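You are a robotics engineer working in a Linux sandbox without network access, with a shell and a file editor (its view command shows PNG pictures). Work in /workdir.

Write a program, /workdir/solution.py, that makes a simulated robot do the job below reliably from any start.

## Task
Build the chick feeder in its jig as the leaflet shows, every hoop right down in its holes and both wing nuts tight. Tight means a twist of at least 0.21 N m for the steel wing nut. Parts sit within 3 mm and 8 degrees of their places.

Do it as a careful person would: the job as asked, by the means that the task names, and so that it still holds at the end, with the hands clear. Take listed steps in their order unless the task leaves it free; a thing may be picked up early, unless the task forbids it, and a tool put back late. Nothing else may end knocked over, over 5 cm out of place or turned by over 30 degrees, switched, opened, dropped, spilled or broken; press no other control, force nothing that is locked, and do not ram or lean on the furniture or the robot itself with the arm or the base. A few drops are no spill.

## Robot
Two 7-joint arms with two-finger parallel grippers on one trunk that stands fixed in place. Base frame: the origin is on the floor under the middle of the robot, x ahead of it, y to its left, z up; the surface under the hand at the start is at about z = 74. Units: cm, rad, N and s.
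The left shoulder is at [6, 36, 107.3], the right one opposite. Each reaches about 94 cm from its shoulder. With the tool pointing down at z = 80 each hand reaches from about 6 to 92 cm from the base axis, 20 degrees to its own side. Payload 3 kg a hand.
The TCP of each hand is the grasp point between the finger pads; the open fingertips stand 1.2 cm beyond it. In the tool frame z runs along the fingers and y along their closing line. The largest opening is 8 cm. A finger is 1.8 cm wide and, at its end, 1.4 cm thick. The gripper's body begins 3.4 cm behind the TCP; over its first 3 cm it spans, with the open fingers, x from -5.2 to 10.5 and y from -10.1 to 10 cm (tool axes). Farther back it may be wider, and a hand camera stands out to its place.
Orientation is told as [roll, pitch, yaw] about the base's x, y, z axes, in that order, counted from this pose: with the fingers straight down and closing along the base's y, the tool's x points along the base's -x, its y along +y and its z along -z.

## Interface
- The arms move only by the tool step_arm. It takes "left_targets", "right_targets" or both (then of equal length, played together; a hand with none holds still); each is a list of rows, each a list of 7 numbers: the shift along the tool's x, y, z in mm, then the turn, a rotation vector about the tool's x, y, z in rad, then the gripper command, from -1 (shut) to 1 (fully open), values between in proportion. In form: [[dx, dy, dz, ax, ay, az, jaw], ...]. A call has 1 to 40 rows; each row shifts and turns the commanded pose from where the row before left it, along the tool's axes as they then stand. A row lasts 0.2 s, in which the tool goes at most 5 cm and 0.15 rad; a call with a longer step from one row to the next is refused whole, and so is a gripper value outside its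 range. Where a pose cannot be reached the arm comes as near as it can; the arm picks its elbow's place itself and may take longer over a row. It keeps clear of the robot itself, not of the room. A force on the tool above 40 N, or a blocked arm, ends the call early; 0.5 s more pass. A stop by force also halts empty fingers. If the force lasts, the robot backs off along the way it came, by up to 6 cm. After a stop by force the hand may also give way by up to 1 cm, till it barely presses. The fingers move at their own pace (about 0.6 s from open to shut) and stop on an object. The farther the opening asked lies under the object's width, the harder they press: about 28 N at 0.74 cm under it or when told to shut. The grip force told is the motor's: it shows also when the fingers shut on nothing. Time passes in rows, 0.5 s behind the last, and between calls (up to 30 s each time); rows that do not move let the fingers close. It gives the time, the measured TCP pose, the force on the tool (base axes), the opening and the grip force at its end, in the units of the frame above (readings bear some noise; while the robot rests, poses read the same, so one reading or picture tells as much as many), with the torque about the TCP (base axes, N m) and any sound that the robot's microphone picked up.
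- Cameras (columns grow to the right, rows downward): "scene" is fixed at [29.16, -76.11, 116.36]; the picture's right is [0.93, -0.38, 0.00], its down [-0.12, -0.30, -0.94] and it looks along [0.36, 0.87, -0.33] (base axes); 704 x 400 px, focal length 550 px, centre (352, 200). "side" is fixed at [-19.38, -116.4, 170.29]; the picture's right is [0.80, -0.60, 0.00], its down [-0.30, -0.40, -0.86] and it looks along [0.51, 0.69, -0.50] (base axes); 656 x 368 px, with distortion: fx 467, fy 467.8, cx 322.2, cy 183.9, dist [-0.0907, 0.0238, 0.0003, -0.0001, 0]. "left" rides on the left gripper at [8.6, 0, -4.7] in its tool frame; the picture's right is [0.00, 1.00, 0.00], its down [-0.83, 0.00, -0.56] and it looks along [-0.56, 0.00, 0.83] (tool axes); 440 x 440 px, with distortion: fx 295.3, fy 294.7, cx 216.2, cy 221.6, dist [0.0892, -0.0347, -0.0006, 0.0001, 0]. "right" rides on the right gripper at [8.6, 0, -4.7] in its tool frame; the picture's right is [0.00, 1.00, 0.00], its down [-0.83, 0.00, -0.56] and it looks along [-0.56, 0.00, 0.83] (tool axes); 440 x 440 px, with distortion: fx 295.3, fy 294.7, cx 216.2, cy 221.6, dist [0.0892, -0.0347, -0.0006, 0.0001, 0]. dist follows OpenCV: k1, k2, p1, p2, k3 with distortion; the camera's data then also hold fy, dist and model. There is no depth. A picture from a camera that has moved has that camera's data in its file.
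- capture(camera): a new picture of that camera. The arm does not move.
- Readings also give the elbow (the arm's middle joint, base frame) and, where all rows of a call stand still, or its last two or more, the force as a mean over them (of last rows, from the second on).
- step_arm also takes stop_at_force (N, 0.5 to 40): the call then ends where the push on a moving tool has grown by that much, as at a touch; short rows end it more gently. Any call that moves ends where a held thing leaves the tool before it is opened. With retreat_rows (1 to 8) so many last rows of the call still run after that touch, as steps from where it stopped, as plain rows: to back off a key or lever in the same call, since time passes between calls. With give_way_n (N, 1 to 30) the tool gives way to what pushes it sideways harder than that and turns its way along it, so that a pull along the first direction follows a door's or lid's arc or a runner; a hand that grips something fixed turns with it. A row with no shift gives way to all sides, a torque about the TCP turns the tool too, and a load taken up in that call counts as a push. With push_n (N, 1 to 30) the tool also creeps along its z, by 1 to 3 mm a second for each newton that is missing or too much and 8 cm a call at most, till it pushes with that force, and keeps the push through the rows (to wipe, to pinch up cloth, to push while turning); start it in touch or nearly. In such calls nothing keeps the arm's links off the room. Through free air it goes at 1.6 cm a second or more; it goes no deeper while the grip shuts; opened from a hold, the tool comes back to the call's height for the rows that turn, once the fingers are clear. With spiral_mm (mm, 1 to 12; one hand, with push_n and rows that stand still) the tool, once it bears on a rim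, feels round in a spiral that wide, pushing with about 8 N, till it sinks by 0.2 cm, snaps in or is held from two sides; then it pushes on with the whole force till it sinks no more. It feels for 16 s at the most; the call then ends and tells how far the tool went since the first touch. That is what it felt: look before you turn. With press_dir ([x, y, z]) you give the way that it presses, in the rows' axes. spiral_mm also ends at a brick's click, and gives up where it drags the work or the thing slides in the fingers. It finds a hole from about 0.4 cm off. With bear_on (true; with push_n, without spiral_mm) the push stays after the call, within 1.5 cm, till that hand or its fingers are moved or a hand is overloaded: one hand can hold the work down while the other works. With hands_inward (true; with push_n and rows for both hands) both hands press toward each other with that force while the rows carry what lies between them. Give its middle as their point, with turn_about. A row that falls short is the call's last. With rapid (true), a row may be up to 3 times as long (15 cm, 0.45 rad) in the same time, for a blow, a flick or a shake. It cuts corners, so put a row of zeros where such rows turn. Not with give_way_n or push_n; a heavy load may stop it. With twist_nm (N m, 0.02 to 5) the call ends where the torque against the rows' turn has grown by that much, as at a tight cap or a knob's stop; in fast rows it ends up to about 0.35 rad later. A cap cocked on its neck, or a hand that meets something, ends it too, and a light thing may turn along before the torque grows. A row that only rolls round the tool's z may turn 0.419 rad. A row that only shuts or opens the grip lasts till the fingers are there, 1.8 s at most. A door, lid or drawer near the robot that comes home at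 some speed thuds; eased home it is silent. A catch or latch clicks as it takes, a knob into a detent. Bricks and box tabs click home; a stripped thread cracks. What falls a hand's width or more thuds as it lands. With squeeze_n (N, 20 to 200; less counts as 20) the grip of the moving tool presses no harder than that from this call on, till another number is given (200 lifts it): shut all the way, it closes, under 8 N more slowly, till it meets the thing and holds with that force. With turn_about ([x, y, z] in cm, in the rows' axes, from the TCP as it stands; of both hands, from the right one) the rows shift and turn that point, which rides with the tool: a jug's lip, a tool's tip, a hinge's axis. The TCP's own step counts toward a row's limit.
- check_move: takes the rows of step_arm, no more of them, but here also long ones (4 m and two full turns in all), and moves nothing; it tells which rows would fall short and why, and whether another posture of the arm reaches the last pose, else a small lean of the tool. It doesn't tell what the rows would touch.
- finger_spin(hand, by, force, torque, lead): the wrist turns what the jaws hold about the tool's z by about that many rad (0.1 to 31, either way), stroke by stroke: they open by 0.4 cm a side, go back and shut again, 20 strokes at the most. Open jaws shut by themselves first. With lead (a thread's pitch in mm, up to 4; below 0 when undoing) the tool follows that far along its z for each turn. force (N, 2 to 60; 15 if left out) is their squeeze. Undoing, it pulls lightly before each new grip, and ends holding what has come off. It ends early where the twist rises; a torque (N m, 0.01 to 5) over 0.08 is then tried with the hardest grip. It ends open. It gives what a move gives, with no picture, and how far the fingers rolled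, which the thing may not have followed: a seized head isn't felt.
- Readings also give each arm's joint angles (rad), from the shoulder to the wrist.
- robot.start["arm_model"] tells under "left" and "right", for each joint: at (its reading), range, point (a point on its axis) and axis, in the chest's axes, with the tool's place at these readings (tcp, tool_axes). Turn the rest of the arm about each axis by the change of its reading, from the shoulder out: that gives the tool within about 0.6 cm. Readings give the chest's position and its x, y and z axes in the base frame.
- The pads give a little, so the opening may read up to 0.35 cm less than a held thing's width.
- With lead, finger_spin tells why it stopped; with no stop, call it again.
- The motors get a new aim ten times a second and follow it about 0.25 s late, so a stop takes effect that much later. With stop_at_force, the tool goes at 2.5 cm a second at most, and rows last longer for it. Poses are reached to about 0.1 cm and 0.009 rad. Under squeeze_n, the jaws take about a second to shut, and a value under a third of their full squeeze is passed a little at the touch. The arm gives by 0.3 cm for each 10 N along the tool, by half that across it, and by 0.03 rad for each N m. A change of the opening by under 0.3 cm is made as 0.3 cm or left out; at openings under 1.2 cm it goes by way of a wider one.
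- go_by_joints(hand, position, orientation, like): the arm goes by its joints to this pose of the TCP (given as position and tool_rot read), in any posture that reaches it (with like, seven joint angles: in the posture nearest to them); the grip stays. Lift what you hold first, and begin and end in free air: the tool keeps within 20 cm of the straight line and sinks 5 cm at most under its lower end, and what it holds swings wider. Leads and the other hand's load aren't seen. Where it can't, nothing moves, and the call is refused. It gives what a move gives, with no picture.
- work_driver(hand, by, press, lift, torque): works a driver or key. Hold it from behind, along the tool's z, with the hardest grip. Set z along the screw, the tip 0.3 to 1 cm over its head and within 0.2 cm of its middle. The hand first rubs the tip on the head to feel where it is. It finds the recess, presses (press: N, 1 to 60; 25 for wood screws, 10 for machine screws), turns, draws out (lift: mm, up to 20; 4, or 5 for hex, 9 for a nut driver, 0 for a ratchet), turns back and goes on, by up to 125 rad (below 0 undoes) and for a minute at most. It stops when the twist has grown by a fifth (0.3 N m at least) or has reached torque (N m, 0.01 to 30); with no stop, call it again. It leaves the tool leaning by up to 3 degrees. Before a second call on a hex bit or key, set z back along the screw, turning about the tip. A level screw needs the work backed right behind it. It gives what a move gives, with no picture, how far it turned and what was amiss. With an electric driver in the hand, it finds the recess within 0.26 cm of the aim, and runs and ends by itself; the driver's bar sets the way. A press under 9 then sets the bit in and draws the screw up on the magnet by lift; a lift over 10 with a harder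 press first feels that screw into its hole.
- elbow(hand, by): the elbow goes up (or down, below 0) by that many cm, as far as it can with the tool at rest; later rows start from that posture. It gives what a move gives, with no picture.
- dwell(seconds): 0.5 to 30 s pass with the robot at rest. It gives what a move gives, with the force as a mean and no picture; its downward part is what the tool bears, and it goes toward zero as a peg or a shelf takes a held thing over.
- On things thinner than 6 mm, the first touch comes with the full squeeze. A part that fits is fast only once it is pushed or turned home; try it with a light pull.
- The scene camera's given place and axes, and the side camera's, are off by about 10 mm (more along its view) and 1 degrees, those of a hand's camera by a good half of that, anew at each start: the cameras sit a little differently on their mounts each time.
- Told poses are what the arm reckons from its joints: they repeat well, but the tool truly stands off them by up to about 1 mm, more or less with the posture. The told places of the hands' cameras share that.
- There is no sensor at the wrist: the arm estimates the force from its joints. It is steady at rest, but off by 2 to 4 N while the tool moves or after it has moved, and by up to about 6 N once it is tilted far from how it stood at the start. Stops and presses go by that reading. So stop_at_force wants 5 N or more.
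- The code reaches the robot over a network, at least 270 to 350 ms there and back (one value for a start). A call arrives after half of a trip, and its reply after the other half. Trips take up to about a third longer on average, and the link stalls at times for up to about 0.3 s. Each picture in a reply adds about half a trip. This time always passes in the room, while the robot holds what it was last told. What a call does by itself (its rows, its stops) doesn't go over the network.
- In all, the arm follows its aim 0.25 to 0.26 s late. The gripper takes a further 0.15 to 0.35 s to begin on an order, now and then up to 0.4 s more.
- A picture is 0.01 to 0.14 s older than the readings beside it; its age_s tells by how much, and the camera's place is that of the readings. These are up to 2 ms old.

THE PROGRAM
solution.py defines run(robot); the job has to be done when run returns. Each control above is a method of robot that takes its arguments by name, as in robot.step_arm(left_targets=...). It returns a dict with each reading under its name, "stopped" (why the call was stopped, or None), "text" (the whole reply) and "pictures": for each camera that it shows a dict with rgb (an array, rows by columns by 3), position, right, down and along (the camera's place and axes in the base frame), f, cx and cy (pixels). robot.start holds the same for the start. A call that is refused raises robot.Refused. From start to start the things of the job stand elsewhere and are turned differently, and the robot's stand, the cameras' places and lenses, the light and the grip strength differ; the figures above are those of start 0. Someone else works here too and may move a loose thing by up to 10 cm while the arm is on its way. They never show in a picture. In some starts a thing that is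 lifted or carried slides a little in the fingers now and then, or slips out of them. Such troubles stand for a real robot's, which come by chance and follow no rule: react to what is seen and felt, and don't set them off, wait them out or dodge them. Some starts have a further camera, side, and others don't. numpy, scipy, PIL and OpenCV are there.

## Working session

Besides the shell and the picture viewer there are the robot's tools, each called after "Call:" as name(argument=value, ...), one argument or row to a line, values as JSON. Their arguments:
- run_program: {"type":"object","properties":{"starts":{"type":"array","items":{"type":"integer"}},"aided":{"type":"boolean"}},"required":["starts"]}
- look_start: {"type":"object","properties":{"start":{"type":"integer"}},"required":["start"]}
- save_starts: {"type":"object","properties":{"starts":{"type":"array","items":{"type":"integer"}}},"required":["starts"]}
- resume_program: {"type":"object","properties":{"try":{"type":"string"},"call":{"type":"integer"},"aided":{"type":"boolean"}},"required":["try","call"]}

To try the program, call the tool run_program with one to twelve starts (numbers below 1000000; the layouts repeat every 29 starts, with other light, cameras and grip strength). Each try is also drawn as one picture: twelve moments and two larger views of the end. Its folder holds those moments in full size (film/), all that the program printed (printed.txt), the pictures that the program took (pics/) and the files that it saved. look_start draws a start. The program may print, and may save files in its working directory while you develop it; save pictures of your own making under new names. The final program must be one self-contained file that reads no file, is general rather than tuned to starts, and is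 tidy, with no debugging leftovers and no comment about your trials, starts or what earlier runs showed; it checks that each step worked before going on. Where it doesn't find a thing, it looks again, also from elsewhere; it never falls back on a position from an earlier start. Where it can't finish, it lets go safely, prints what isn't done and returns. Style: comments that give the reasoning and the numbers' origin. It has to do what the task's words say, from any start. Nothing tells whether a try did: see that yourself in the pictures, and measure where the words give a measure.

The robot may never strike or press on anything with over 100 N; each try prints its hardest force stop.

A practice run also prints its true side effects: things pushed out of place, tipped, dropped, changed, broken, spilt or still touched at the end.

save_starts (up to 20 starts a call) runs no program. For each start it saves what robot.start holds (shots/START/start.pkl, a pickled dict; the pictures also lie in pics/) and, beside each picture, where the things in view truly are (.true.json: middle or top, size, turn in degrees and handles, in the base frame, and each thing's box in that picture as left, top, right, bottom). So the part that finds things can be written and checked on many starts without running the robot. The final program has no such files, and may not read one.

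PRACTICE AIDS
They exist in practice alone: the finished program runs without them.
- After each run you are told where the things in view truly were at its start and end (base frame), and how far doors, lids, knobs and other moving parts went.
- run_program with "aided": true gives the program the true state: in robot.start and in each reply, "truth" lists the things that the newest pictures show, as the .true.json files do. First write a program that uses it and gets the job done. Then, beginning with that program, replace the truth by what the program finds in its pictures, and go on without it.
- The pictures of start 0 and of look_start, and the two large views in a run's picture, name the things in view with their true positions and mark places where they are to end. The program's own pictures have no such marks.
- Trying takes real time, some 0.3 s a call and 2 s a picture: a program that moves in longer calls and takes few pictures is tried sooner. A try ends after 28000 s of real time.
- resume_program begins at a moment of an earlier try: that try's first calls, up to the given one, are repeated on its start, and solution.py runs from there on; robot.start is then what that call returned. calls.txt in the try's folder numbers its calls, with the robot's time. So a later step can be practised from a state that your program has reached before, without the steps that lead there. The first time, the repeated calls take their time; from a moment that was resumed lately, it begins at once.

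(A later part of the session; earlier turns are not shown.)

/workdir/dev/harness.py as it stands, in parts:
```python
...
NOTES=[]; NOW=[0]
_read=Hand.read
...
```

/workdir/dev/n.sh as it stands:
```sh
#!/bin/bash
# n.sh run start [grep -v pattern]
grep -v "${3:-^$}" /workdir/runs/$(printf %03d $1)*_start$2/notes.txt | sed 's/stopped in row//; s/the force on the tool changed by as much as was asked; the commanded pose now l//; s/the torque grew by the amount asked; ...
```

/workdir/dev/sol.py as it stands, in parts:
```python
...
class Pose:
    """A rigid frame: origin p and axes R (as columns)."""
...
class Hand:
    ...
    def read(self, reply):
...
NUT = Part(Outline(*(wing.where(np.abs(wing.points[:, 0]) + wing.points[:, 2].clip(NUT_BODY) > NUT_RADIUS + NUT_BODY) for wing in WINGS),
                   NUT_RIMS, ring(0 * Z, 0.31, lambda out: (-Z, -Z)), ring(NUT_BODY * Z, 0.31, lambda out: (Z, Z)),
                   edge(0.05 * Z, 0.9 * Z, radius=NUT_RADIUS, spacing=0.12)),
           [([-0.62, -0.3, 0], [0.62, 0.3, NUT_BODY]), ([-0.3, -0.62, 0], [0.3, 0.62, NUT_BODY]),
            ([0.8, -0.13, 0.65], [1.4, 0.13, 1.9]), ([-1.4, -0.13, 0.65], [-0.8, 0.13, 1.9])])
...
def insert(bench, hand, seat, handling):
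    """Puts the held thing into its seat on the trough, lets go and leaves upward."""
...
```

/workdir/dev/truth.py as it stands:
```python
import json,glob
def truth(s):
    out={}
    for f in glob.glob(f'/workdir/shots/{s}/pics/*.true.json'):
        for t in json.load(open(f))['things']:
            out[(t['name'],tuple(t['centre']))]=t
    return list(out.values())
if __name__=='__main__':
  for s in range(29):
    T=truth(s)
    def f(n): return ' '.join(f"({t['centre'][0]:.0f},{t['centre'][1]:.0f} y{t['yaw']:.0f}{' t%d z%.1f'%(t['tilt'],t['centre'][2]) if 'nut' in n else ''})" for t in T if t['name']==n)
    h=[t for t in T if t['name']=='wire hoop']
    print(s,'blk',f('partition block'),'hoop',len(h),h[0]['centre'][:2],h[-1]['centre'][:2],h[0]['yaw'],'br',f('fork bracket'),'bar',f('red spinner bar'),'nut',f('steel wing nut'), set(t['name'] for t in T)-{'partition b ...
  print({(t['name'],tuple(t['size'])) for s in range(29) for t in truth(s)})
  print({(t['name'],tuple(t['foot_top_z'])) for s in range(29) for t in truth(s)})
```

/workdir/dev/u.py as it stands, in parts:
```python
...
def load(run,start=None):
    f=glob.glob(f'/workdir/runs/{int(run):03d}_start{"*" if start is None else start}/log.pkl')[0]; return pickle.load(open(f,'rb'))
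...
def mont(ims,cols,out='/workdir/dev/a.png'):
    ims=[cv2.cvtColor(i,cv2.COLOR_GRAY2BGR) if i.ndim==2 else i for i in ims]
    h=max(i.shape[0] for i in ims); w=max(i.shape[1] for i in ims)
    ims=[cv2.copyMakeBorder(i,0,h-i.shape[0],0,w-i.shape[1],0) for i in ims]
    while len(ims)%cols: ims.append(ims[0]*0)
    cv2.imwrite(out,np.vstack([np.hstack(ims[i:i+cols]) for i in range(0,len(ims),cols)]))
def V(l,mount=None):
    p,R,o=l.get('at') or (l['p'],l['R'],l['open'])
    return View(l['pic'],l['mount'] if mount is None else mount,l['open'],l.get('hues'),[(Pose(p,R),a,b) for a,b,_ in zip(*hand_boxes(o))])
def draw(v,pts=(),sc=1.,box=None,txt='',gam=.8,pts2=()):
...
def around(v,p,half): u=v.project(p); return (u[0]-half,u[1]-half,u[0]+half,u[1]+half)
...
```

```bash
cd /workdir; for s in 129 131 135; do echo "== $s"; grep -n -B16 "not on its stud" runs/036_start$s/notes.txt | head -18 | cut -c1-130; done; cat dev/harness.py | head -90
```

```text
== 129
292-1279 #177 trough right [-0.01  0.   -0.02] 0.07
293-1279 #177 hold nut 0.83 [-0.02 -0.   -0.02] [-0.   0.1 -0. ]
294-1284 #177 probe [0. 0. 0.] False 0.52 F [0.9 2.1 1.9]
295-1286 #177 STOP stopped in row 5 (right hand): the force on the tool changed by as much as was asked; the commanded pose now l 
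296-1286 #177 home True -0.04 F [0.9 2.1 1.5]
297-1292 #178 trough right [0.02 0.17 0.03] -0.18
298-1298 #178 stroke 0 0->-45 w 2.97 M 0.06 F [ 3.1 -0.9  1.9]
299-1308 #178 stroke 45 45->-45 w 1.31 M 0.18 F [ 6.6 -3.4  1. ]
300-1318 #178 stroke 135 45->-45 w 2.97 M 0.07 F [ 4.8 -1.4  1.1]
301-1328 #178 stroke 225 45->-45 w 1.3 M 0.14 F [ 3.7 -0.6  1.2]
302-1337 #178 stroke 315 45->-45 w 2.97 M 0.10 F [ 5.8 -0.3  0. ]
303-1347 #178 stroke 405 45->-45 w 1.3 M 0.09 F [ 5.7 -2.5  0.4]
304-1356 #178 stroke 495 45->-45 w 2.97 M -0.01 F [4.1 0.1 0.5]
305-1367 #178 stroke 585 45->-45 w 1.3 M 0.07 F [ 5.5 -0.8  0.1]
306-1376 #178 stroke 675 45->-45 w 2.97 M 0.11 F [ 5.5 -2.6  1.1]
307-1386 #178 stroke 765 45->-45 w 1.22 M 0.17 F [ 6.2 -2.9  1.6]
308:1396 #178 MISHAP the nut is not on its stud
== 131
308-1225 #177 trough right [ 0.01  0.01 -0.01] 0.02
309-1225 #177 hold nut 0.82 [0.01 0.   0.01] [-0.  -0.1 -0. ]
310-1231 #177 STOP stopped in row 8 (right hand): the force on the tool changed by as much as was asked; the commanded pose now l 
311-1231 #177 probe [0.22 0.   0.  ] True 0.01 F [ 2.  -0.7  1.5]
312-1232 #178 trough right [0.01 0.01 0.  ] -0.03
313-1232 #178 hold nut 0.81 [ 0.   -0.   -0.02] [ 0.  -0.1 -0. ]
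314-1236 #178 probe [-0.22  0.    0.  ] False 0.46 F [2.  0.1 1. ]
315-1239 #178 STOP stopped in row 6 (right hand): the force on the tool changed by as much as was asked; the commanded pose now l 
316-1239 #178 home True 0.02 F [ 1.3 -0.8  1. ]
317-1245 #179 trough right [0.05 0.   0.  ] -0.09
318-1252 #179 stroke 0 0->-45 w 2.94 M 0.01 F [ 5.7 -0.3  1.6]
319-1262 #179 stroke 45 45->-45 w 1.3 M 0.06 F [8.2 1.3 1.4]
320-1272 #179 stroke 135 45->-45 w 2.94 M 0.12 F [ 5.5 -1.5  1. ]
321-1282 #179 stroke 225 45->-45 w 1.27 M -0.01 F [ 7.5 -0.2  0.4]
322-1291 #179 stroke 315 45->-45 w 2.94 M 0.01 F [ 6.9 -2.8  0.9]
323-1301 #179 stroke 405 45->-45 w 1.21 M 0.08 F [ 8.7 -1.3  2.1]
324:1310 #179 MISHAP the nut is not on its stud
== 135
300-1326 #178 stroke 0 0->-45 w 2.99 M 0.01 F [ 3.1 -1.   1. ]
301-1335 #178 stroke 45 45->-45 w 1.33 M 0.04 F [ 1.9 -1.9  0.6]
302-1345 #178 stroke 135 45->-45 w 2.99 M -0.09 F [5.6 0.6 0.3]
303-1354 #178 stroke 225 45->-45 w 1.3 M 0.01 F [ 1.4 -2.2  1.2]
304-1364 #178 stroke 315 45->-45 w 2.96 M -0.05 F [ 2.6 -0.7  1.1]
305-1374 #178 stroke 405 45->-45 w 1.28 M -0.07 F [ 3.  -0.5  0.7]
306-1383 #178 stroke 495 45->-45 w 2.96 M 0.07 F [ 4.  -1.5  0.2]
307-1393 #178 stroke 585 45->-45 w 1.28 M 0.02 F [ 2.2 -1.2  1.6]
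308-1402 #178 stroke 675 45->-45 w 2.96 M 0.01 F [ 5.6 -0.5  0.2]
309-1412 #178 stroke 765 45->-45 w 1.28 M 0.09 F [ 1.5 -0.8  0.7]
310-1422 #178 stroke 855 45->-45 w 2.96 M 0.09 F [ 3.5 -1.3 -0.1]
311-1432 #178 stroke 945 45->-45 w 1.25 M -0.04 F [3.6 0.5 2.7]
312-1442 #178 stroke 1035 45->-45 w 2.96 M -0.01 F [ 2.5 -1.7  0.2]
313-1451 #178 stroke 1125 45->-45 w 1.25 M 0.00 F [ 1.1 -0.6  0.6]
314-1460 #178 stroke 1215 45->-45 w 2.93 M -0.13 F [ 2.3 -2.6  0.5]
315-1471 #178 stroke 1305 45->-45 w 1.22 M -0.07 F [ 3.  -1.1  3.3]
316:1481 #178 MISHAP the nut is not on its stud


# ---- dev harness
import pickle, time
np.set_printoptions(suppress=True,precision=3,linewidth=200)
LOG=[]; TAG=['']
_look=Hand.look
def _logged(s,at=None):
    r=s.robot.capture(camera=s.side); pic=r['pictures'][s.side]
    import sys
    LOG.append(dict(tag=TAG[0] or sys._getframe(1).f_code.co_name,side=s.side,pic=pic,p=s.pose.p,R=s.pose.R,q=s.joints,open=s.opening,truth=r.get('truth'),mount=s.mount.copy(),hues=s.hues,aim=(s.aim.p,s.aim.R),hold=s.held and (s.held.name,s.hold.p,s.hold.R),t=s.reply['time_s'],trough=None if s.trough is None else (s.trough.p,s.trough.R)))
    s.truth=r.get('truth')
    LOG[-1]['at']=at and (at.pose.p,at.pose.R,at.opening)
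    return View(pic,s.mount,s.opening,s.hues,(at or s).solids())
Hand.look=_logged
def show(s,tag=''):
    print(tag,s.side[0],'t%.0f'%s.reply['time_s'],s.pose.p,np.round(np.degrees(s.reply[s.side+'_tool_rot']),1),'F',s.force,'M',s.moment,'op',s.opening,(s.reply['stopped'] or '')[:90])
def dump(): pickle.dump(LOG,open('log.pkl','wb'))
job=run
def run(robot):
    try: main(robot)
    finally: dump()

NOTES=[]; NOW=[0]
_read=Hand.read
def _rd(s,reply):
    _read(s,reply); NOW[0]=reply['time_s']
    if reply.get('stopped'): note('STOP '+reply['stopped'][:110]+' %s F%s'%(s.pose.p,s.force))
Hand.read=_rd
def note(t): NOTES.append('%4.0f #%d %s'%(NOW[0],len(LOG)-1,t))
_dump=dump
def dump():
    _dump(); open('notes.txt','w').write('\n'.join(NOTES)+'\n')

# ---- checkpoints for resume_program
MARKS=[]
def _pp(P): return None if P is None else (P.p.tolist(),P.R.tolist())
def _pq(P): return None if P is None else Pose(*P)
def _pname(part): return next(k for k,v in globals().items() if v is part)
def mark(B,label):
    T=B.things; ix=lambda t: None if t is None or t not in T else T.index(t)
    MARKS.append(dict(label=label,t=NOW[0],height=B.height,things=[(t.name,_pname(t.part),_pp(t.pose),ix(t.holder),_pp(t.seat),getattr(t,'tight',False)) for t in T],
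      hands=[dict(mount=h.mount.tolist(),trough=_pp(h.trough),hues=None if h.hues is None else [x.tolist() for x in h.hues],aim=_pp(h.aim),jaw=h.jaw,held=ix(h.held),hold=_pp(h.hold)) for h in B.hands]))
def restore(robot,S):
    B=Bench(robot); B.height=S['height']
    for n,p,P,_,seat,tight in S['things']: t=B.add(n,globals()[p],_pq(P)); t.seat=_pq(seat); t.tight=tight
    for t,row in zip(B.things,S['things']): t.holder=None if row[3] is None else B.things[row[3]]
    B.trough=next(t for t in B.things if t.name=='trough')
    for h,d in zip(B.hands,S['hands']):
        h.mount=np.array(d['mount']); h.trough=_pq(d['trough']); h.hues=[np.array(x) for x in d['hues']]; h.aim=_pq(d['aim']); h.jaw=d['jaw']
        h.held=None if d['held'] is None else B.things[d['held']]; h.hold=_pq(d['hold'])
    return B
_dump2=dump
def dump():
    _dump2(); pickle.dump(MARKS,open('marks.pkl','wb'))
def truths(h,name): return [t for t in (h.truth or []) if name in t['name']]
```

```bash
cd /workdir; for r in 030 031 036; do for d in runs/${r}_start*; do echo -n "$d: "; grep " stroke " $d/notes.txt | awk '{print $7}' | awk '$1<2{printf "%s ",$1}' ; echo; done; done | cut -c1-200
```

```text
runs/030_start100: 
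runs/030_start101: 1.29 1.29 1.29 1.29 1.29 1.29 1.29 1.29 1.29 1.29 1.29 1.29 1.29 1.29 1.32 1.29 1.29 1.29 1.29 1.29 1.29 1.29 
runs/030_start102: 1.33 1.25 1.25 1.25 1.25 1.25 1.25 1.25 1.21 1.25 1.21 1.25 1.21 1.25 1.21 1.21 0.27 1.21 1.21 1.33 1.29 1.29 1.29 1.29 1.29 1.29 1.29 1.29 1.29 1.29 
runs/030_start103: 1.3 1.3 1.3 1.3 1.3 1.3 1.27 1.27 1.3 1.24 1.24 1.21 1.3 1.3 1.3 1.3 1.3 1.27 1.21 1.21 1.21 1.21 1.21 1.21 1.21 1.24 
runs/030_start104: 
runs/030_start105: 
runs/030_start106: 1.29 1.29 1.27 1.27 1.27 1.27 1.22 1.22 1.22 1.22 1.22 1.22 1.2 1.29 1.31 1.29 1.29 1.29 1.29 1.29 1.29 1.29 1.29 1.29 
runs/030_start107: 1.29 1.29 1.29 1.26 1.26 1.22 1.22 1.22 1.18 1.22 1.15 1.22 1.18 1.29 1.26 1.26 1.26 1.26 1.26 1.26 1.26 1.26 1.26 1.26 
runs/030_start108: 1.31 1.24 1.24 1.22 1.22 1.22 1.24 1.22 1.24 1.22 1.22 1.22 1.22 1.22 1.22 1.24 1.22 1.22 1.24 1.22 1.22 1.27 1.27 1.24 1.24 1.24 1.24 1.24 1.24 1.24 1.24 1.24 1.24 1.24 1.27 1.24 1
runs/030_start109: 1.27 1.27 1.22 1.22 1.2 1.2 0.25 1.29 1.29 1.27 1.27 1.2 0.23 1.29 1.29 1.29 1.29 1.29 1.29 1.29 1.29 1.29 1.27 1.27 
runs/030_start110: 1.29 1.29 1.29 1.29 1.27 1.27 1.27 1.27 1.27 1.27 1.26 1.27 1.27 1.27 1.23 1.23 1.2 1.2 1.2 1.2 1.2 1.2 1.2 
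runs/030_start111: 
runs/031_start112: 1.3 1.26 1.26 1.26 1.26 1.26 1.26 1.26 1.26 1.19 1.19 1.15 1.26 1.3 1.26 1.26 1.26 1.26 1.19 1.22 1.22 1.22 1.19 1.19 1.19 1.19 1.22 
runs/031_start113: 
runs/031_start114: 
runs/031_start115: 
runs/031_start116: 1.29 1.29 1.29 1.29 1.29 1.29 1.29 1.29 1.29 1.25 1.25 1.29 1.29 1.29 1.29 1.29 1.29 1.25 1.25 1.22 1.22 1.18 1.22 1.22 
runs/031_start117: 1.3 1.3 1.3 1.3 1.3 1.3 1.3 1.3 1.28 1.28 1.21 1.21 1.3 1.3 1.3 1.3 1.28 1.3 1.3 1.3 1.3 1.3 1.28 
runs/031_start118: 
runs/031_start119: 
runs/031_start120: 1.26 1.26 1.26 1.26 1.26 1.26 1.26 1.26 1.23 1.19 1.19 1.15 1.19 1.29 1.29 1.26 1.26 1.23 1.23 1.19 1.23 1.19 1.23 1.19 1.23 1.15 1.23 1.15 1.23 1.23 
runs/031_start121: 1.29 1.29 1.27 1.25 1.22 1.21 1.21 1.21 1.27 1.27 1.27 1.27 1.27 1.27 1.27 1.27 1.27 1.27 1.25 
runs/031_start122: 1.29 1.29 1.29 1.29 1.29 1.29 1.29 1.29 1.29 1.29 1.29 1.29 1.29 1.29 1.29 1.29 1.29 1.29 1.29 1.26 1.26 1.26 
runs/031_start123: 1.33 1.31 1.29 1.29 1.28 1.26 1.22 1.22 1.22 1.21 1.21 1.24 1.21 
runs/036_start124: 1.32 1.29 1.29 1.29 1.29 1.29 1.29 1.29 1.29 1.29 1.26 1.29 1.29 1.29 1.23 1.23 1.2 0.66 1.29 1.29 1.29 1.23 1.23 1.2 1.23 0.24 
runs/036_start125: 1.24 1.24 1.24 1.24 1.24 1.24 1.24 1.24 1.24 1.24 1.24 
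runs/036_start126: 1.29 1.31 1.31 1.29 1.31 1.27 1.23 1.23 1.23 1.23 1.23 1.23 1.23 1.23 1.21 1.23 1.29 1.29 1.29 1.29 1.29 1.29 1.29 1.29 1.29 1.27 1.22 1.23 
runs/036_start127: 1.29 1.29 1.29 1.29 1.29 1.25 1.29 1.25 1.25 1.25 1.25 1.25 1.25 1.25 1.25 1.25 1.25 1.19 1.19 1.19 1.19 1.19 1.22 1.19 1.19 1.19 1.19 
runs/036_start128: 1.32 1.32 1.3 1.32 1.3 1.3 1.24 1.19 0.3 1.27 1.22 0.68 1.27 
runs/036_start129: 1.3 1.31 1.3 1.28 1.22 1.21 0.25 1.3 1.28 1.28 1.22 1.21 0.25 1.31 1.3 1.3 1.3 1.22 
runs/036_start130: 1.28 1.28 1.28 1.28 1.28 1.28 1.28 1.28 1.28 1.27 1.21 1.21 1.28 1.28 1.28 1.28 1.27 1.26 1.26 1.19 1.0 1.28 1.27 1.28 
runs/036_start131: 1.27 1.27 1.27 1.27 1.27 1.27 1.27 1.27 1.24 1.24 1.24 1.3 1.27 1.21 
runs/036_start132: 1.3 1.3 1.24 1.25 1.24 1.24 1.23 1.25 1.22 1.25 1.24 1.23 0.64 1.3 1.23 1.23 1.21 1.23 1.33 1.25 1.25 1.25 1.23 1.24 1.22 1.25 1.23 1.25 1.23 1.25 1.22 1.25 1.24 1.24 1.19 1.24 1.22
runs/036_start133: 1.29 1.25 1.29 1.25 1.21 1.17 1.17 1.17 1.17 1.17 0.23 1.25 1.29 1.25 1.29 1.29 1.29 1.29 1.25 1.21 1.21 1.21 1.21 1.21 1.21 1.17 1.21 1.21 1.21 
runs/036_start134: 1.3 1.3 1.3 1.3 1.3 1.3 1.3 1.3 1.26 1.3 1.3 1.3 1.3 1.3 1.3 1.3 1.3 1.3 1.3 1.3 
runs/036_start135: 1.33 1.3 1.28 1.28 1.28 1.28 1.28 1.28 1.28 1.25 1.22 1.33 1.3 1.28 1.28 1.28 1.25 1.25 1.22 
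```

```bash
cd /workdir; ls runs/036_start131; grep -n "" runs/036_start131/calls.txt | sed -n 1,3p | cut -c1-300; awk '$0 ~ /12[4-9][0-9]\.[0-9]|13[01][0-9]\.[0-9]/' runs/036_start131/calls.txt | head -50 | cut -c1-200
```

```text
calls.txt
film
film.png
log.pkl
marks.pkl
notes.txt
pics
printed.txt
solution.py
1:1 0.9 s step_arm
2:2 1.9 s step_arm
3:3 3.5 s step_arm
693 1240.1 s step_arm
694 1241.5 s step_arm
695 1243.5 s step_arm
696 1244.7 s step_arm
697 1245.0 s capture
698 1246.2 s step_arm
699 1247.8 s step_arm
700 1249.2 s step_arm
701 1250.6 s step_arm
702 1252.5 s step_arm
703 1254.4 s step_arm
704 1257.6 s step_arm
705 1259.0 s step_arm
706 1262.2 s step_arm
707 1264.0 s step_arm
708 1267.3 s step_arm
709 1268.9 s step_arm
710 1272.1 s step_arm
711 1273.9 s step_arm
712 1277.1 s step_arm
713 1278.5 s step_arm
714 1281.8 s step_arm
715 1283.6 s step_arm
716 1286.8 s step_arm
717 1288.1 s step_arm
718 1291.3 s step_arm
719 1292.9 s step_arm
720 1296.2 s step_arm
721 1297.5 s step_arm
722 1300.7 s step_arm
723 1302.5 s step_arm
724 1305.7 s step_arm
725 1307.3 s step_arm
726 1309.1 s step_arm
727 1310.5 s step_arm
728 1317.4 s step_arm
729 1317.7 s capture
730 1319.4 s step_arm
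731 1319.7 s capture
```

```bash
cd /workdir; cat dev/e20.py dev/state.py dev/build.sh dev/ed.py; for s in 125 128 129 131 135; do python dev/state.py 36 $s | tr '\n' ' ' | cut -c1-600; echo; done
```

```text
# the real job, from the start or from a restored state
BB=[None]; DEPTH=[0]; SKIP=[0,99]
_persist=persist
def dev_persist(B,step):
    BB[0]=B
    if DEPTH[0]==0:
        SKIP[0]-=1
        if SKIP[0]>=0: return
        SKIP[1]-=1
        if SKIP[1]<0: raise Trouble('enough')
    DEPTH[0]+=1
    try: return _persist(B,step)
    finally: DEPTH[0]-=1
_find_again=find_again
def dev_find_again(B,t):
    mark(B,'mishap:%d'%(B.things.index(t) if t in B.things else -1)); print('  at',np.round(t.pose.p,1),'t',NOW[0]); return _find_again(B,t)
def main(robot):
    global persist,Bench,find_again
    persist=dev_persist; find_again=dev_find_again
    if robot.start['time_s']>1:
        S=min(STATES,key=lambda S:abs(S['t']-robot.start['time_s'])); B=restore(robot,S); Bench=lambda r:B
        n=sum(t.seat is not None for t in B.things)-1
        SKIP[0]=(2+n if n or all(t.part is NUT for t in B.things if t.name=='nut') else 1); SKIP[1]=S['n']
        if n==14 and S['n']==1: SKIP[0]+=1
        if S['label'].startswith('mishap:'):
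            try: _find_again(B,B.things[int(S['label'][7:])])
            except Trouble as e: print(e); return
    job(robot)
    B=BB[0]
    B.left.look(); print([t['tilt'] for t in truths(B.left,'hoop')], NOW[0])
"""state.py run start: lists marks.  state.py run:start:mark[:nsteps] ...: writes dev/st.py"""
import sys,pickle,glob,re
def get(run,s):
    d=glob.glob(f'/workdir/runs/{int(run):03d}*_start{s}')[0]
    M=pickle.load(open(d+'/marks.pkl','rb')); calls=[]
    for l in open(d+'/calls.txt'):
        m=re.match(r'\s*(\d+)\D+?([\d.]+)',l)
        if m: calls.append((int(m[1]),float(m[2])))
    return d,M,lambda t:max([n for n,u in calls if u<=t+0.051],default=None)
if ':' not in sys.argv[1]:
    d,M,callno=get(*sys.argv[1:3]); print(' | '.join(f"{i}:{m['label']}@{callno(m['t'])}" for i,m in enumerate(M)))
else:
    out=[]
    for a in sys.argv[1:]:
        a=a.split(':'); d,M,callno=get(*a[:2]); m=M[int(a[2])]; m['n']=int(a[3]) if len(a)>3 else 99; out.append(m); print(d.split('/')[-1],m['label'],'call',callno(m['t']),m['t'])
    open('/workdir/dev/st.py','w').write('STATES='+repr(out).replace('np.float64','float')+'\n')
#!/bin/bash
cd /workdir; if [ -n "$1" ]; then cat src/*.py dev/harness.py dev/st.py dev/$1.py > solution.py; else cat src/*.py | grep -v '^ *\(note\|mark\)(' > solution.py; fi
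cat src/*.py > dev/sol.py; python3 -m py_compile solution.py
def sub(p,a,b,n=1):
    p='/workdir/src/'+p; s=open(p).read(); assert s.count(a)>=1,(p,a[:80]); open(p,'w').write(s.replace(a,b) if n==0 else s.replace(a,b,n))
def between(p,a,b,new):
    p='/workdir/src/'+p; s=open(p).read(); i=s.index(a); j=s.index(b,i+1) if b else len(s); open(p,'w').write(s[:i]+new+s[j:])
0:step@None | 1:step@54 | 2:step@54 | 3:step@99 | 4:step@124 | 5:step@149 | 6:step@179 | 7:step@208 | 8:step@238 | 9:step@266 | 10:step@294 | 11:step@324 | 12:step@352 | 13:step@380 | 14:step@410 | 15:step@433 | 16:step@454 | 17:mishap:17@717 | 18:step@724 | 19:mishap:18@728 | 20:step@753 | 21:mishap:19@755 | 22:step@759 | 23:screw@806 | 24:tighten@903 | 25:mishap:17@972 | 26:step@1003 | 27:mishap:20@1005 | 28:step@1012 | 29:mishap:21@1012 | 30:step@1018 | 31:mishap:22@1018 | 32:step@1024 | 33:mishap:23@1024 

0:step@None | 1:step@54 | 2:step@54 | 3:step@79 | 4:step@104 | 5:step@129 | 6:step@156 | 7:step@184 | 8:step@213 | 9:step@241 | 10:step@271 | 11:step@299 | 12:step@328 | 13:step@356 | 14:step@387 | 15:step@429 | 16:step@450 | 17:screw@489 | 18:tighten@585 | 19:mishap:17@607 | 20:step@665 

0:step@None | 1:step@54 | 2:step@54 | 3:step@102 | 4:step@149 | 5:step@174 | 6:step@202 | 7:step@236 | 8:step@264 | 9:step@292 | 10:step@320 | 11:step@348 | 12:step@376 | 13:step@404 | 14:step@432 | 15:step@457 | 16:step@479 | 17:screw@508 | 18:tighten@604 | 19:step@653 | 20:screw@678 | 21:mishap:17@725 | 22:step@757 | 23:mishap:18@759 | 24:step@766 | 25:mishap:19@766 | 26:step@772 | 27:mishap:20@775 | 28:step@807 | 29:mishap:21@809 | 30:step@813 | 31:mishap:22@813 | 32:step@817 | 33:mishap:23@817 

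0:step@None | 1:step@54 | 2:step@54 | 3:step@80 | 4:step@106 | 5:step@130 | 6:step@156 | 7:step@184 | 8:step@212 | 9:step@240 | 10:step@270 | 11:step@298 | 12:step@326 | 13:step@354 | 14:step@383 | 15:step@426 | 16:step@448 | 17:screw@480 | 18:tighten@578 | 19:step@648 | 20:screw@695 | 21:mishap:17@727 | 22:step@791 | 23:mishap:18@793 | 24:step@797 | 25:mishap:19@797 | 26:step@801 | 27:mishap:20@801 | 28:step@805 | 29:mishap:21@805 | 30:step@809 | 31:mishap:22@809 | 32:step@813 | 33:mishap:23@813 | 34:step@817 | 35:mishap:24@817 

0:step@None | 1:step@54 | 2:step@54 | 3:step@102 | 4:step@148 | 5:step@174 | 6:step@200 | 7:step@228 | 8:step@256 | 9:step@287 | 10:step@315 | 11:step@343 | 12:step@375 | 13:step@404 | 14:step@432 | 15:step@458 | 16:step@481 | 17:screw@508 | 18:tighten@604 | 19:step@664 | 20:screw@689 | 21:mishap:17@760 | 22:step@765 | 23:mishap:18@770 | 24:step@774 | 25:mishap:19@779 | 26:step@804 | 27:mishap:20@806 | 28:step@811 | 29:mishap:21@811 | 30:step@815 | 31:mishap:22@815 | 32:step@819 | 33:mishap:23@819 | 34:step@823 | 35:mishap:24@823 
```

```bash
cd /workdir; python - <<'E'
s=open('dev/harness.py').read()
s=s.replace("""    _read(s,reply); NOW[0]=reply['time_s']
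""","""    _read(s,reply); NOW[0]=reply['time_s']
    import sys
    f=sys._getframe(2); who=[]
    while f and len(who)<4: who.append(f.f_code.co_name); f=f.f_back
    TRACE.append('%6.1f %s %s %s o%.2f F%s M%s %s'%(NOW[0],s.side[0],s.pose.p,np.round(np.degrees(reply[s.side+'_tool_rot']),1),s.opening,s.force,s.moment,'<'.join(who)))
""").replace("NOTES=[]; NOW=[0]","NOTES=[]; NOW=[0]; TRACE=[]").replace("""open('notes.txt','w').write('\\n'.join(NOTES)+'\\n')""","""open('notes.txt','w').write('\\n'.join(NOTES)+'\\n'); open('trace.txt','w').write('\\n'.join(TRACE)+'\\n')""")
open('dev/harness.py','w').write(s)
E
cat dev/e11.py; dev/n.sh 36 125 'trough\|refit' | sed -n '/^11[0-9][0-9]/,/^13[0-9][0-9]/p' | head -120 | cut -c1-150
```

```text
def main(robot):
    B=Bench(robot); print('missing',prepare(B))
    for t in B.things: note(f'{t.name} {t.pose.p} {t.pose.yaw:.1f}')
    try:
        stand_nuts_up(B)
        for kind,places in (('bracket',BRACKET_SEATS),):
            for seats in places: persist(B,lambda:build_in(B,kind,seats))
        for h,seats in zip(B.hands,NUT_SEATS): persist(B,lambda:screw_on(B,h,seats))
    except Trouble as e: print('TROUBLE',e)
    for h in B.hands: B.park(h)
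1102 #181 probe [0.   0.08 0.  ] False 0.25 F [-1.6  2.8  5. ]
1104 #181 STOP  5 (left hand): i [58.78  9.9  79.09] F[0.  3.4 0.4]
1104 #181 home True 0.70 F [0.  3.4 0.4]
1106 #182 hold nut 0.72 [0.01 0.   0.01] [ 0.  -0.1  0. ]
1113 #182 STOP  8 (left hand): i [58.71 10.03 79.08] F[0.4 0.6 1.2]
1113 #182 probe [0.11 0.08 0.  ] True 0.24 F [0.4 0.6 1.2]
1115 #182 STOP  4 (left hand): i [58.74 10.01 79.08] F[0.  0.8 1.4]
1115 #182 home True 0.71 F [0.  0.8 1.4]
1116 #183 hold nut 0.73 [0.02 0.   0.02] [ 0.  -0.1  0. ]
1123 #183 STOP  9 (left hand): i [58.72  9.81 79.09] F[0.4 1.9 2. ]
1123 #183 probe [-0.11  0.08  0.  ] True 0.23 F [0.4 1.9 2. ]
1124 #183 STOP  4 (left hand): i [58.73  9.81 79.08] F[0.6 2.2 1.2]
1124 #183 home True 0.71 F [0.6 2.2 1.2]
1126 #184 hold nut 0.71 [ 0.01  0.   -0.03] [ 0.  -0.1  0. ]
1131 #184 probe [0.22 0.08 0.  ] False 0.28 F [-1.3  2.3  4.5]
1132 #184 STOP  4 (left hand): i [58.78 10.12 79.07] F[-0.4  2.6  1. ]
1132 #184 home True 0.67 F [-0.4  2.6  1. ]
1134 #185 hold nut 0.74 [0.01 0.   0.01] [ 0.  -0.1  0. ]
1140 #185 probe [-0.22  0.08  0.  ] False 0.29 F [-0.8  0.2  5.5]
1142 #185 STOP  4 (left hand): i [58.8   9.68 79.08] F[0.6 1.2 1.4]
1142 #185 home True 0.69 F [0.6 1.2 1.4]
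1143 #186 hold nut 0.67 [ 0.01  0.   -0.  ] [ 0.  -0.1  0. ]
1150 #186 STOP  9 (left hand): i [58.65 10.27 79.08] F[0.8 1.9 2. ]
1150 #186 probe [0.33 0.08 0.  ] True 0.26 F [0.8 1.9 2. ]
1151 #186 STOP  4 (left hand): i [58.69 10.19 79.09] F[-0.1  1.1  2.1]
1151 #186 home True 0.70 F [-0.1  1.1  2.1]
1153 #187 hold nut 0.73 [0.01 0.   0.01] [ 0.  -0.1  0. ]
1160 #187 STOP  9 (left hand): i [58.72  9.57 79.1 ] F[0.5 1.6 1.1]
1160 #187 probe [-0.33  0.08  0.  ] True 0.23 F [0.5 1.6 1.1]
1161 #187 STOP  4 (left hand): i [58.7   9.59 79.1 ] F[0.1 1.8 1.5]
1161 #187 home True 0.72 F [0.1 1.8 1.5]
1163 #188 hold nut 0.67 [0.   0.   0.01] [ 0.  -0.1  0. ]
1168 #188 probe [ 0.   -0.08  0.  ] False 0.26 F [-2.5  1.3  3.8]
1170 #188 STOP  5 (left hand): i [58.9   9.9  79.08] F[-1.2  1.5  0.7]
1170 #188 home True 0.70 F [-1.2  1.5  0.7]
1171 #189 hold nut 0.68 [ 0.01  0.   -0.02] [ 0.  -0.1  0. ]
1176 #189 probe [ 0.11 -0.08  0.  ] False 0.27 F [-1.   0.9  4.7]
1178 #189 STOP  4 (left hand): i [58.85 10.04 79.08] F[0.5 1.3 0.8]
1178 #189 home True 0.68 F [0.5 1.3 0.8]
1179 #190 hold nut 0.69 [0.   0.   0.01] [ 0.  -0.1  0. ]
1184 #190 STOP  9 (left hand): i [58.93  9.85 79.06] F[0.8 1.3 0.9]
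1184 #190 probe [-0.11 -0.08 -0.  ] True 0.27 F [0.8 1.3 0.9]
1186 #190 STOP  4 (left hand): i [58.92  9.84 79.06] F[0.6 1.6 0.9]
1186 #190 home True 0.68 F [0.6 1.6 0.9]
1187 #191 hold nut 0.68 [ 0.    0.   -0.02] [ 0.  -0.1  0. ]
1192 #191 probe [ 0.22 -0.08  0.  ] False 0.27 F [1.3 1.9 3.6]
1194 #191 STOP  4 (left hand): i [58.88 10.11 79.09] F[1.7 2.6 2.2]
1194 #191 home True 0.69 F [1.7 2.6 2.2]
1195 #192 hold nut 0.70 [0.   0.   0.01] [ 0.  -0.1  0. ]
1200 #192 probe [-0.22 -0.08 -0.  ] False 0.30 F [0.2 0.4 3.7]
1202 #192 STOP  4 (left hand): i [58.88  9.74 79.05] F[-0.6  1.8  1.2]
1202 #192 home True 0.66 F [-0.6  1.8  1.2]
1203 #193 hold nut 0.65 [0.   0.   0.01] [ 0. -0.  0.]
1208 #193 STOP  9 (left hand): i [58.88 10.2  79.09] F[-0.2  3.   1.4]
1208 #193 probe [ 0.33 -0.08  0.  ] True 0.24 F [-0.2  3.   1.4]
1210 #193 STOP  4 (left hand): i [58.88 10.16 79.09] F[0.2 3.1 1. ]
1210 #193 home True 0.71 F [0.2 3.1 1. ]
1211 #194 hold nut 0.70 [-0.01 -0.   -0.02] [ 0.  0. -0.]
1216 #194 probe [-0.33 -0.08 -0.  ] False 0.30 F [0.9 1.4 4.4]
1218 #194 STOP  5 (left hand): i [58.91  9.63 79.05] F[1.6 1.7 1.4]
1218 #194 home True 0.65 F [1.6 1.7 1.4]
1236 #194 MISHAP the nut would not go into its place
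1238 #194 STUCK left out of reach at [40.24 18.08 87.39] for [40.689 13.957 99.68 ] [ 0.305  0.309  0.29   2.238  2.841 -0.574 -1.84 ] orce: 0.0
right_joint angles: [-0.33, 0.325, 0.642, 2.171, -0.307, 0.737, 0.522]
right_elbow: [23.08, -36.6, 135.09]
left joints allow a turn about the tool's z of: [1.745, -3.84]
chest position: [-0.0, 0.01, 107.3]
chest axes: [[1.0, 0.0001, -0.0001], [-0.0001, 1.0, -0.0001], [0.0001, 0.0001, 1.0]]
1258 #198 study [0.75, 0.63, 0.39, 0.4, 0.4, 0.41, 0.41, 0.34, 0.42, 0.4]
1258 #198   left [40.3 21.  75.2] [0. 0. 1.]
1258 #198 MISHAP the nut is not where it seemed to be
1301 #211 study [0.4, 0.3, 0.32, 0.29, 0.33, 0.32, 0.31, 0.31, 0.32, 0.32]
```

```bash
cd /workdir; dev/n.sh 36 125 'trough\|STOP' | awk '$1>=780 && $1<=960' | cut -c1-150 | head -70; cat dev/u.py
```

```text
 780 #142 refit bracket 0.85 258 moved [-0.    0.02 -0.06] 0.0
 782 #142 grip 0.16
 788 #143 hold bracket 0.85 [-0.04 -0.02 -0.06] [-0.1  0.2  0.1]
 790 #144 hold bracket 0.89 [-0.05 -0.09  0.13] [0.4 0.3 0.1]
 796 #144 probe [0. 0. 0.] False 0.36 F [1.2 2.5 0.1]
 798 #144 home False 0.04 F [-0.1  0.   5.6]
 805 #145 inspect bracket 0.78 [-0.15  0.05  0.06] [-0.8  1.2 -0.7] [([59.2, -22.3, 81.7], -90.0, 0)]
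 813 #147 study [0.81, 0.62, 0.39, 0.36, 0.4, 0.36, 0.38, 0.33, 0.39, 0.4]
 813 #147   left [40.2  7.  75. ] [0. 0. 1.]
 813 #147 plan nut ('left', np.float64(5.0), array([40.2,  7. , 74.1]))
 821 #149 refit nut 0.63 117 moved [-0.19 -0.28 -0.07] 2.2
 826 #150 refit nut 0.72 96 moved [ 0.03  0.12 -0.12] 0.3
 829 #150 grip 2.96
 837 #151 hold nut 0.68 [ 0.01 -0.    0.  ] [ 0. -0.  0.]
 839 #152 hold nut 0.60 [ 0.01 -0.   -0.  ] [ 0. -0.  0.]
 844 #152 probe [0. 0. 0.] True 0.28 F [-0.5  2.3  1.6]
 846 #152 home True 0.67 F [0.  2.  1.6]
 848 #153 hold nut 0.60 [ 0.01  0.   -0.02] [ 0.  -0.1  0. ]
 852 #153 probe [0.11 0.   0.  ] False 0.28 F [-0.5  1.6  5.6]
 854 #153 home True 0.68 F [0.5 2.  1.8]
 856 #154 hold nut 0.64 [ 0.02  0.   -0.02] [ 0.  -0.1  0.1]
 861 #154 probe [-0.11  0.    0.  ] False 0.32 F [-1.   0.7  5.9]
 862 #154 home True 0.63 F [0.6 0.7 2. ]
 864 #155 hold nut 0.73 [ 0.   -0.    0.03] [ 0.  0. -0.]
 869 #155 probe [0.22 0.   0.  ] True 0.28 F [1.9 1.2 2.2]
 870 #155 home True 0.67 F [2.5 0.8 1.9]
 872 #156 hold nut 0.68 [ 0.01  0.   -0.  ] [ 0.  -0.1  0. ]
 878 #156 probe [-0.22  0.    0.  ] True 0.29 F [0.3 2.3 1.4]
 880 #156 home True 0.65 F [-0.2  2.7  1.6]
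 882 #157 hold nut 0.69 [ 0. -0. -0.] [ 0.  0. -0.]
 886 #157 probe [0.33 0.   0.  ] False 0.28 F [-0.7  2.7  4.9]
 888 #157 home True 0.67 F [0.2 3.  2.1]
 890 #158 hold nut 0.71 [-0.01 -0.   -0.  ] [ 0.  0. -0.]
 897 #158 probe [-0.33  0.    0.  ] True 0.27 F [-0.5  1.4  1.9]
 899 #158 home True 0.68 F [-0.9  1.8  0.9]
 900 #159 hold nut 0.67 [ 0.01  0.   -0.02] [ 0. -0.  0.]
 907 #159 probe [0.   0.08 0.  ] False 0.30 F [-0.4  2.2  5.6]
 908 #159 home True 0.66 F [1.  2.2 1.9]
 910 #160 hold nut 0.71 [0.   0.   0.03] [ 0.  0. -0.]
 915 #160 probe [0.11 0.08 0.  ] True 0.27 F [0.5 1.3 1.2]
 916 #160 home True 0.68 F [0.4 1.2 1.4]
 918 #161 hold nut 0.70 [-0.01  0.   -0.03] [ 0.  0. -0.]
 924 #161 probe [-0.11  0.08  0.  ] True 0.28 F [0.1 1.5 1.5]
 926 #161 home True 0.67 F [0.  1.8 1.4]
 927 #162 hold nut 0.70 [0.01 0.   0.02] [ 0.  0. -0.]
 932 #162 probe [0.22 0.08 0.  ] False 0.31 F [0.1 3.  4.6]
 934 #162 home True 0.65 F [0.8 2.5 0.7]
 935 #163 hold nut 0.75 [ 0.    0.   -0.01] [ 0. -0.  0.]
 943 #163 probe [-0.22  0.08  0.  ] True 0.29 F [1.1 1.1 2. ]
 945 #163 home True 0.66 F [1.  1.3 2.1]
 946 #164 hold nut 0.69 [-0.   -0.   -0.01] [ 0.  0. -0.]
 951 #164 probe [0.33 0.08 0.  ] False 0.30 F [0.  1.5 5.4]
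 952 #164 home True 0.66 F [1.2 0.8 0.7]
 954 #165 hold nut 0.69 [-0.    0.    0.02] [ 0. -0.  0.]
 960 #165 probe [-0.33  0.08  0.  ] True 0.29 F [-0.1  1.   0.6]
import sys,pickle,glob,cv2,numpy as np
sys.path.insert(0,'/workdir/dev')
from sol import *
from truth import truth
import sol; sol.note=lambda t:print(t); sol.mark=lambda *a:None
np.set_printoptions(suppress=True,precision=3,linewidth=200)
def load(run,start=None):
    f=glob.glob(f'/workdir/runs/{int(run):03d}_start{"*" if start is None else start}/log.pkl')[0]; return pickle.load(open(f,'rb'))
def starts(run): return sorted(int(f.split('start')[1].split('/')[0]) for f in glob.glob(f'/workdir/runs/{int(run):03d}_start*/log.pkl'))
def mont(ims,cols,out='/workdir/dev/a.png'):
    ims=[cv2.cvtColor(i,cv2.COLOR_GRAY2BGR) if i.ndim==2 else i for i in ims]
    h=max(i.shape[0] for i in ims); w=max(i.shape[1] for i in ims)
    ims=[cv2.copyMakeBorder(i,0,h-i.shape[0],0,w-i.shape[1],0) for i in ims]
    while len(ims)%cols: ims.append(ims[0]*0)
    cv2.imwrite(out,np.vstack([np.hstack(ims[i:i+cols]) for i in range(0,len(ims),cols)]))
def V(l,mount=None):
    p,R,o=l.get('at') or (l['p'],l['R'],l['open'])
    return View(l['pic'],l['mount'] if mount is None else mount,l['open'],l.get('hues'),[(Pose(p,R),a,b) for a,b,_ in zip(*hand_boxes(o))])
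def draw(v,pts=(),sc=1.,box=None,txt='',gam=.8,pts2=()):
    im=v.rgb[:,:,::-1]; x0=y0=0
    if box is not None:
        x0,y0,x1,y1=[int(b) for b in box]; im=cv2.getRectSubPix(np.ascontiguousarray(im),(x1-x0,y1-y0),((x0+x1-1)/2,(y0+y1-1)/2))
    im=cv2.resize(im,None,fx=sc,fy=sc,interpolation=cv2.INTER_CUBIC if sc>=1 else cv2.INTER_AREA)
    im=(255*(im/255.)**gam).astype(np.uint8)
    for P,col in ((pts,(0,255,0)),(pts2,(0,0,255))):
      if len(P):
        for u in v.project(np.array(P).reshape(-1,3)):
            c=(u-[x0,y0]+.5)*sc-.5; cv2.circle(im,(int(c[0]*16),int(c[1]*16)),12,col,-1,cv2.LINE_AA,4)
    if txt: cv2.putText(im,txt,(3,13),0,.45,(0,255,255),1)
    return im
def around(v,p,half): u=v.project(p); return (u[0]-half,u[1]-half,u[0]+half,u[1]+half)
def grid(v,o,ex,ey,w,h,res=.02,step=.5,gam=.75,txt=''):
    nx,ny=int(w/res/2),int(h/res/2)
    a,b=np.meshgrid(np.arange(-nx,nx+1)*res,-np.arange(-ny,ny+1)*res)
    im=v.sample(v.rgb,np.array(o)+a[...,None]*ex+b[...,None]*ey)[:,:,::-1]; im=(255*(im/255.)**gam).astype(np.uint8).copy()
    for i in range(-60,61):
        for j in range(-60,61):
            u,t=int(round(i*step/res+nx)),int(round(-j*step/res+ny))
            if 0<=u<=2*nx and 0<=t<=2*ny: cv2.circle(im,(u,t),2 if (i%2==0 and j%2==0) else 1,(0,0,255) if i==0 or j==0 else (0,255,0),-1)
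    if txt: cv2.putText(im,txt,(3,13),0,.45,(0,255,255),1)
    return im
def TT(l): return Pose(*l['trough'])
def tr(run,s,name): return [t for t in pickle.load(open(f'/workdir/runs/{int(run):03d}_start{s}/truth.pkl','rb')) if t['name']==name]
def drawo(v,o,sc=1,box=None,txt='',boxes=(),anywhere=False,gam=.8):
    idx=edge_profiles(v,o,1,boxes,anywhere)[0]; return draw(v,o.points[idx],sc,box,txt,gam)
def survey_views(run,s):
    L=load(run,s)
    if run==10:
        M=pickle.load(open('/workdir/dev/m10.pkl','rb')); return [V(l,M[s,l['side']][0]) for l in L if l['tag']=='survey'],flat(*M[s,'left'][1:])
    return [V(l) for l in L if l['tag']=='survey'],TT(L[-1])
def hues_of(run,s,side,T,mount):
    shots=[V(l,mount) for l in load(run,s) if l['side']==side and l['tag'] in('cal','calibrate')]
    ar=patch(Pose([0,0,-RIM]),24,16,.5); areas=patch(Pose([0,0,FLOOR]),11,2,.5),ar[np.abs(ar[...,1])>8][None]
    return [np.median(np.vstack([v.sample(v.hue,T(a))[v.shows(v.project(T(a)))] for v in shots]),axis=0) for a in areas]
def survey2(run,s):
    vs,T=survey_views(run,s)
    for side,part in (('right',vs[:4]),('left',vs[4:])):
        m=Rotation.from_matrix((part[0].told.inv()@part[0].cam).R).as_rotvec(); m=np.r_[(part[0].told.inv()@part[0].cam).p,m]
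        h=hues_of(run,s,side,T,m)
        for v in part: v.hues=h
    return vs,T
class FakeRobot:
    class Refused(Exception): pass
    start=pickle.load(open('/workdir/shots/0/start.pkl','rb'))
def marks(run,s): return pickle.load(open(glob.glob(f'/workdir/runs/{int(run):03d}*_start{s}/marks.pkl')[0],'rb'))
def bench_of(S):
    _pq=lambda P: None if P is None else Pose(*P)
    B=Bench(FakeRobot()); B.height=S['height']
    for n,p,P,_,seat,tight in S['things']: t=B.add(n,getattr(sol,p),_pq(P)); t.seat=_pq(seat)
    for t,row in zip(B.things,S['things']): t.holder=None if row[3] is None else B.things[row[3]]
    B.trough=next(t for t in B.things if t.name=='trough')
    for h,d in zip(B.hands,S['hands']):
        h.mount=np.array(d['mount']); h.trough=_pq(d['trough']); h.hues=[np.array(x) for x in d['hues']]; h.aim=h.pose=_pq(d['aim']); h.jaw=d['jaw']
        h.held=None if d['held'] is None else B.things[d['held']]; h.hold=_pq(d['hold'])
    return B
def why(B,h,tool,opening,without=()):
    rooms={f'{t.name}':round(B.room([tool.shifted(r*Z) for r in (0,2,5)],opening,t.pose(t.part.cloud)),2) for t in sorted(B.standing(without),key=lambda t:-B.room([tool.shifted(r*Z) for r in (0,2,5)],opening,t.pose(t.part.cloud)))}
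    return 'slack %.1f %.1f'%(h.slack(tool),h.slack(tool.shifted(7*Z))),{k:float(v) for k,v in rooms.items() if v<0.9}
```

```bash
cd /workdir; python - <<'E'
import sys; sys.path.insert(0,'dev')
from u import *
L=load(36,125)
ims=[]
for i in (146,147,149,150,151,153):
    l=L[i]; v=V(l); t=[t for t in l['truth'] if 'nut' in t['name']]
    print(i,l['tag'],[(x['centre'],x['yaw'],x['tilt']) for x in t])
    if l['hold']:
        P=Pose(l['p'],l['R'])@Pose(*l['hold'][1:]); c=P.p; pts=P(NUT.outline.points)
    else: c=np.array([40.2,7,75]); pts=[]
    ims.append(draw(v,pts[::2] if len(pts) else pts,3,around(v,c,65),str(i)))
mont(ims,3)
E
dev/n.sh 36 125 'trough\|STOP' | head -24 | cut -c1-150
```

```text
146 close_looks [([40.1, 7.0, 75.0], -45.0, 0), ([40.0, -27.1, 75.0], 0.0, 0)]
147 close_looks [([40.1, 7.0, 75.0], -45.0, 0), ([40.0, -27.1, 75.0], 0.0, 0)]
149 take [([40.1, 7.0, 75.0], -45.0, 0), ([40.0, -27.1, 75.0], 0.0, 0)]
150 take [([40.1, 7.0, 75.0], -45.0, 0), ([40.0, -27.1, 75.0], 0.0, 0)]
151 look_at_work [([59.1, 9.5, 80.8], -178.0, 3), ([40.0, -27.1, 75.0], 0.0, 0)]
153 look_at_work [([58.9, 9.6, 79.2], -178.0, 3), ([40.0, -27.1, 75.0], 0.0, 0)]
 101 #26 study [0.55, 0.56, 1.0, 0.86, 0.87, 0.98, 0.97, 0.88, 0.72, 0.67]
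 101 #26   right [ 72.  -15.7  74.6] [-0.02  1.    0.  ]
 101 #26 plan nut move right 1 to [ 40. -27.  75.] -1 pitch 8 yaw 150 -> 90
 112 #28 refit nut 0.92 117 moved [ 0.05 -0.09 -0.05] 1.1
 117 #29 refit nut 0.87 99 moved [-0.05  0.01 -0.05] 0.5
 121 #29 ground -0.07 [0.4 0.  1.2]
 122 #29 grip 2.98
 148 #31 study [1.01, 0.8, 0.48, 0.47, 0.5, 0.48, 0.45, 0.43, 0.57, 0.47]
 148 #31   right [ 40.1 -27.   74.9] [0. 0. 1.]
 148 #31 plan nut move right 960 to [40.  7. 74.] -45 pitch 0 yaw -0 -> -45
 158 #33 refit nut 0.92 101 moved [-0.04 -0.04 -0.07] 0.2
 164 #34 refit nut 0.88 100 moved [ 0.03  0.01 -0.05] 0.4
 166 #34 grip 1.26
 188 #36 study [0.88, 0.71, 0.37, 0.36, 0.35, 0.42, 0.37, 0.41, 0.36, 0.38]
 188 #36   right [40.1  7.  74.9] [0. 0. 1.]
 199 #38 study [0.49, 0.48, 1.03, 1.03, 1.02, 0.98, 1.0, 0.99, 0.78, 0.78]
 199 #38   right [ 72.5 -26.9  74.7] [-0.  1.  0.]
 199 #38 plan nut move right 1 to [ 40. -27.  75.] -0 pitch 8 yaw -55 -> 90
 205 #40 refit nut 0.89 117 moved [ 0.02  0.03 -0.03] 1.4
 210 #41 refit nut 0.87 99 moved [ 0.   -0.01 -0.01] 0.4
 214 #41 ground -0.08 [2.1 0.9 0.5]
 216 #41 grip 2.98
 243 #43 study [0.99, 0.82, 0.49, 0.45, 0.49, 0.48, 0.45, 0.39, 0.55, 0.49]
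 243 #43   right [ 40.  -27.   74.9] [0. 0. 1.]
```

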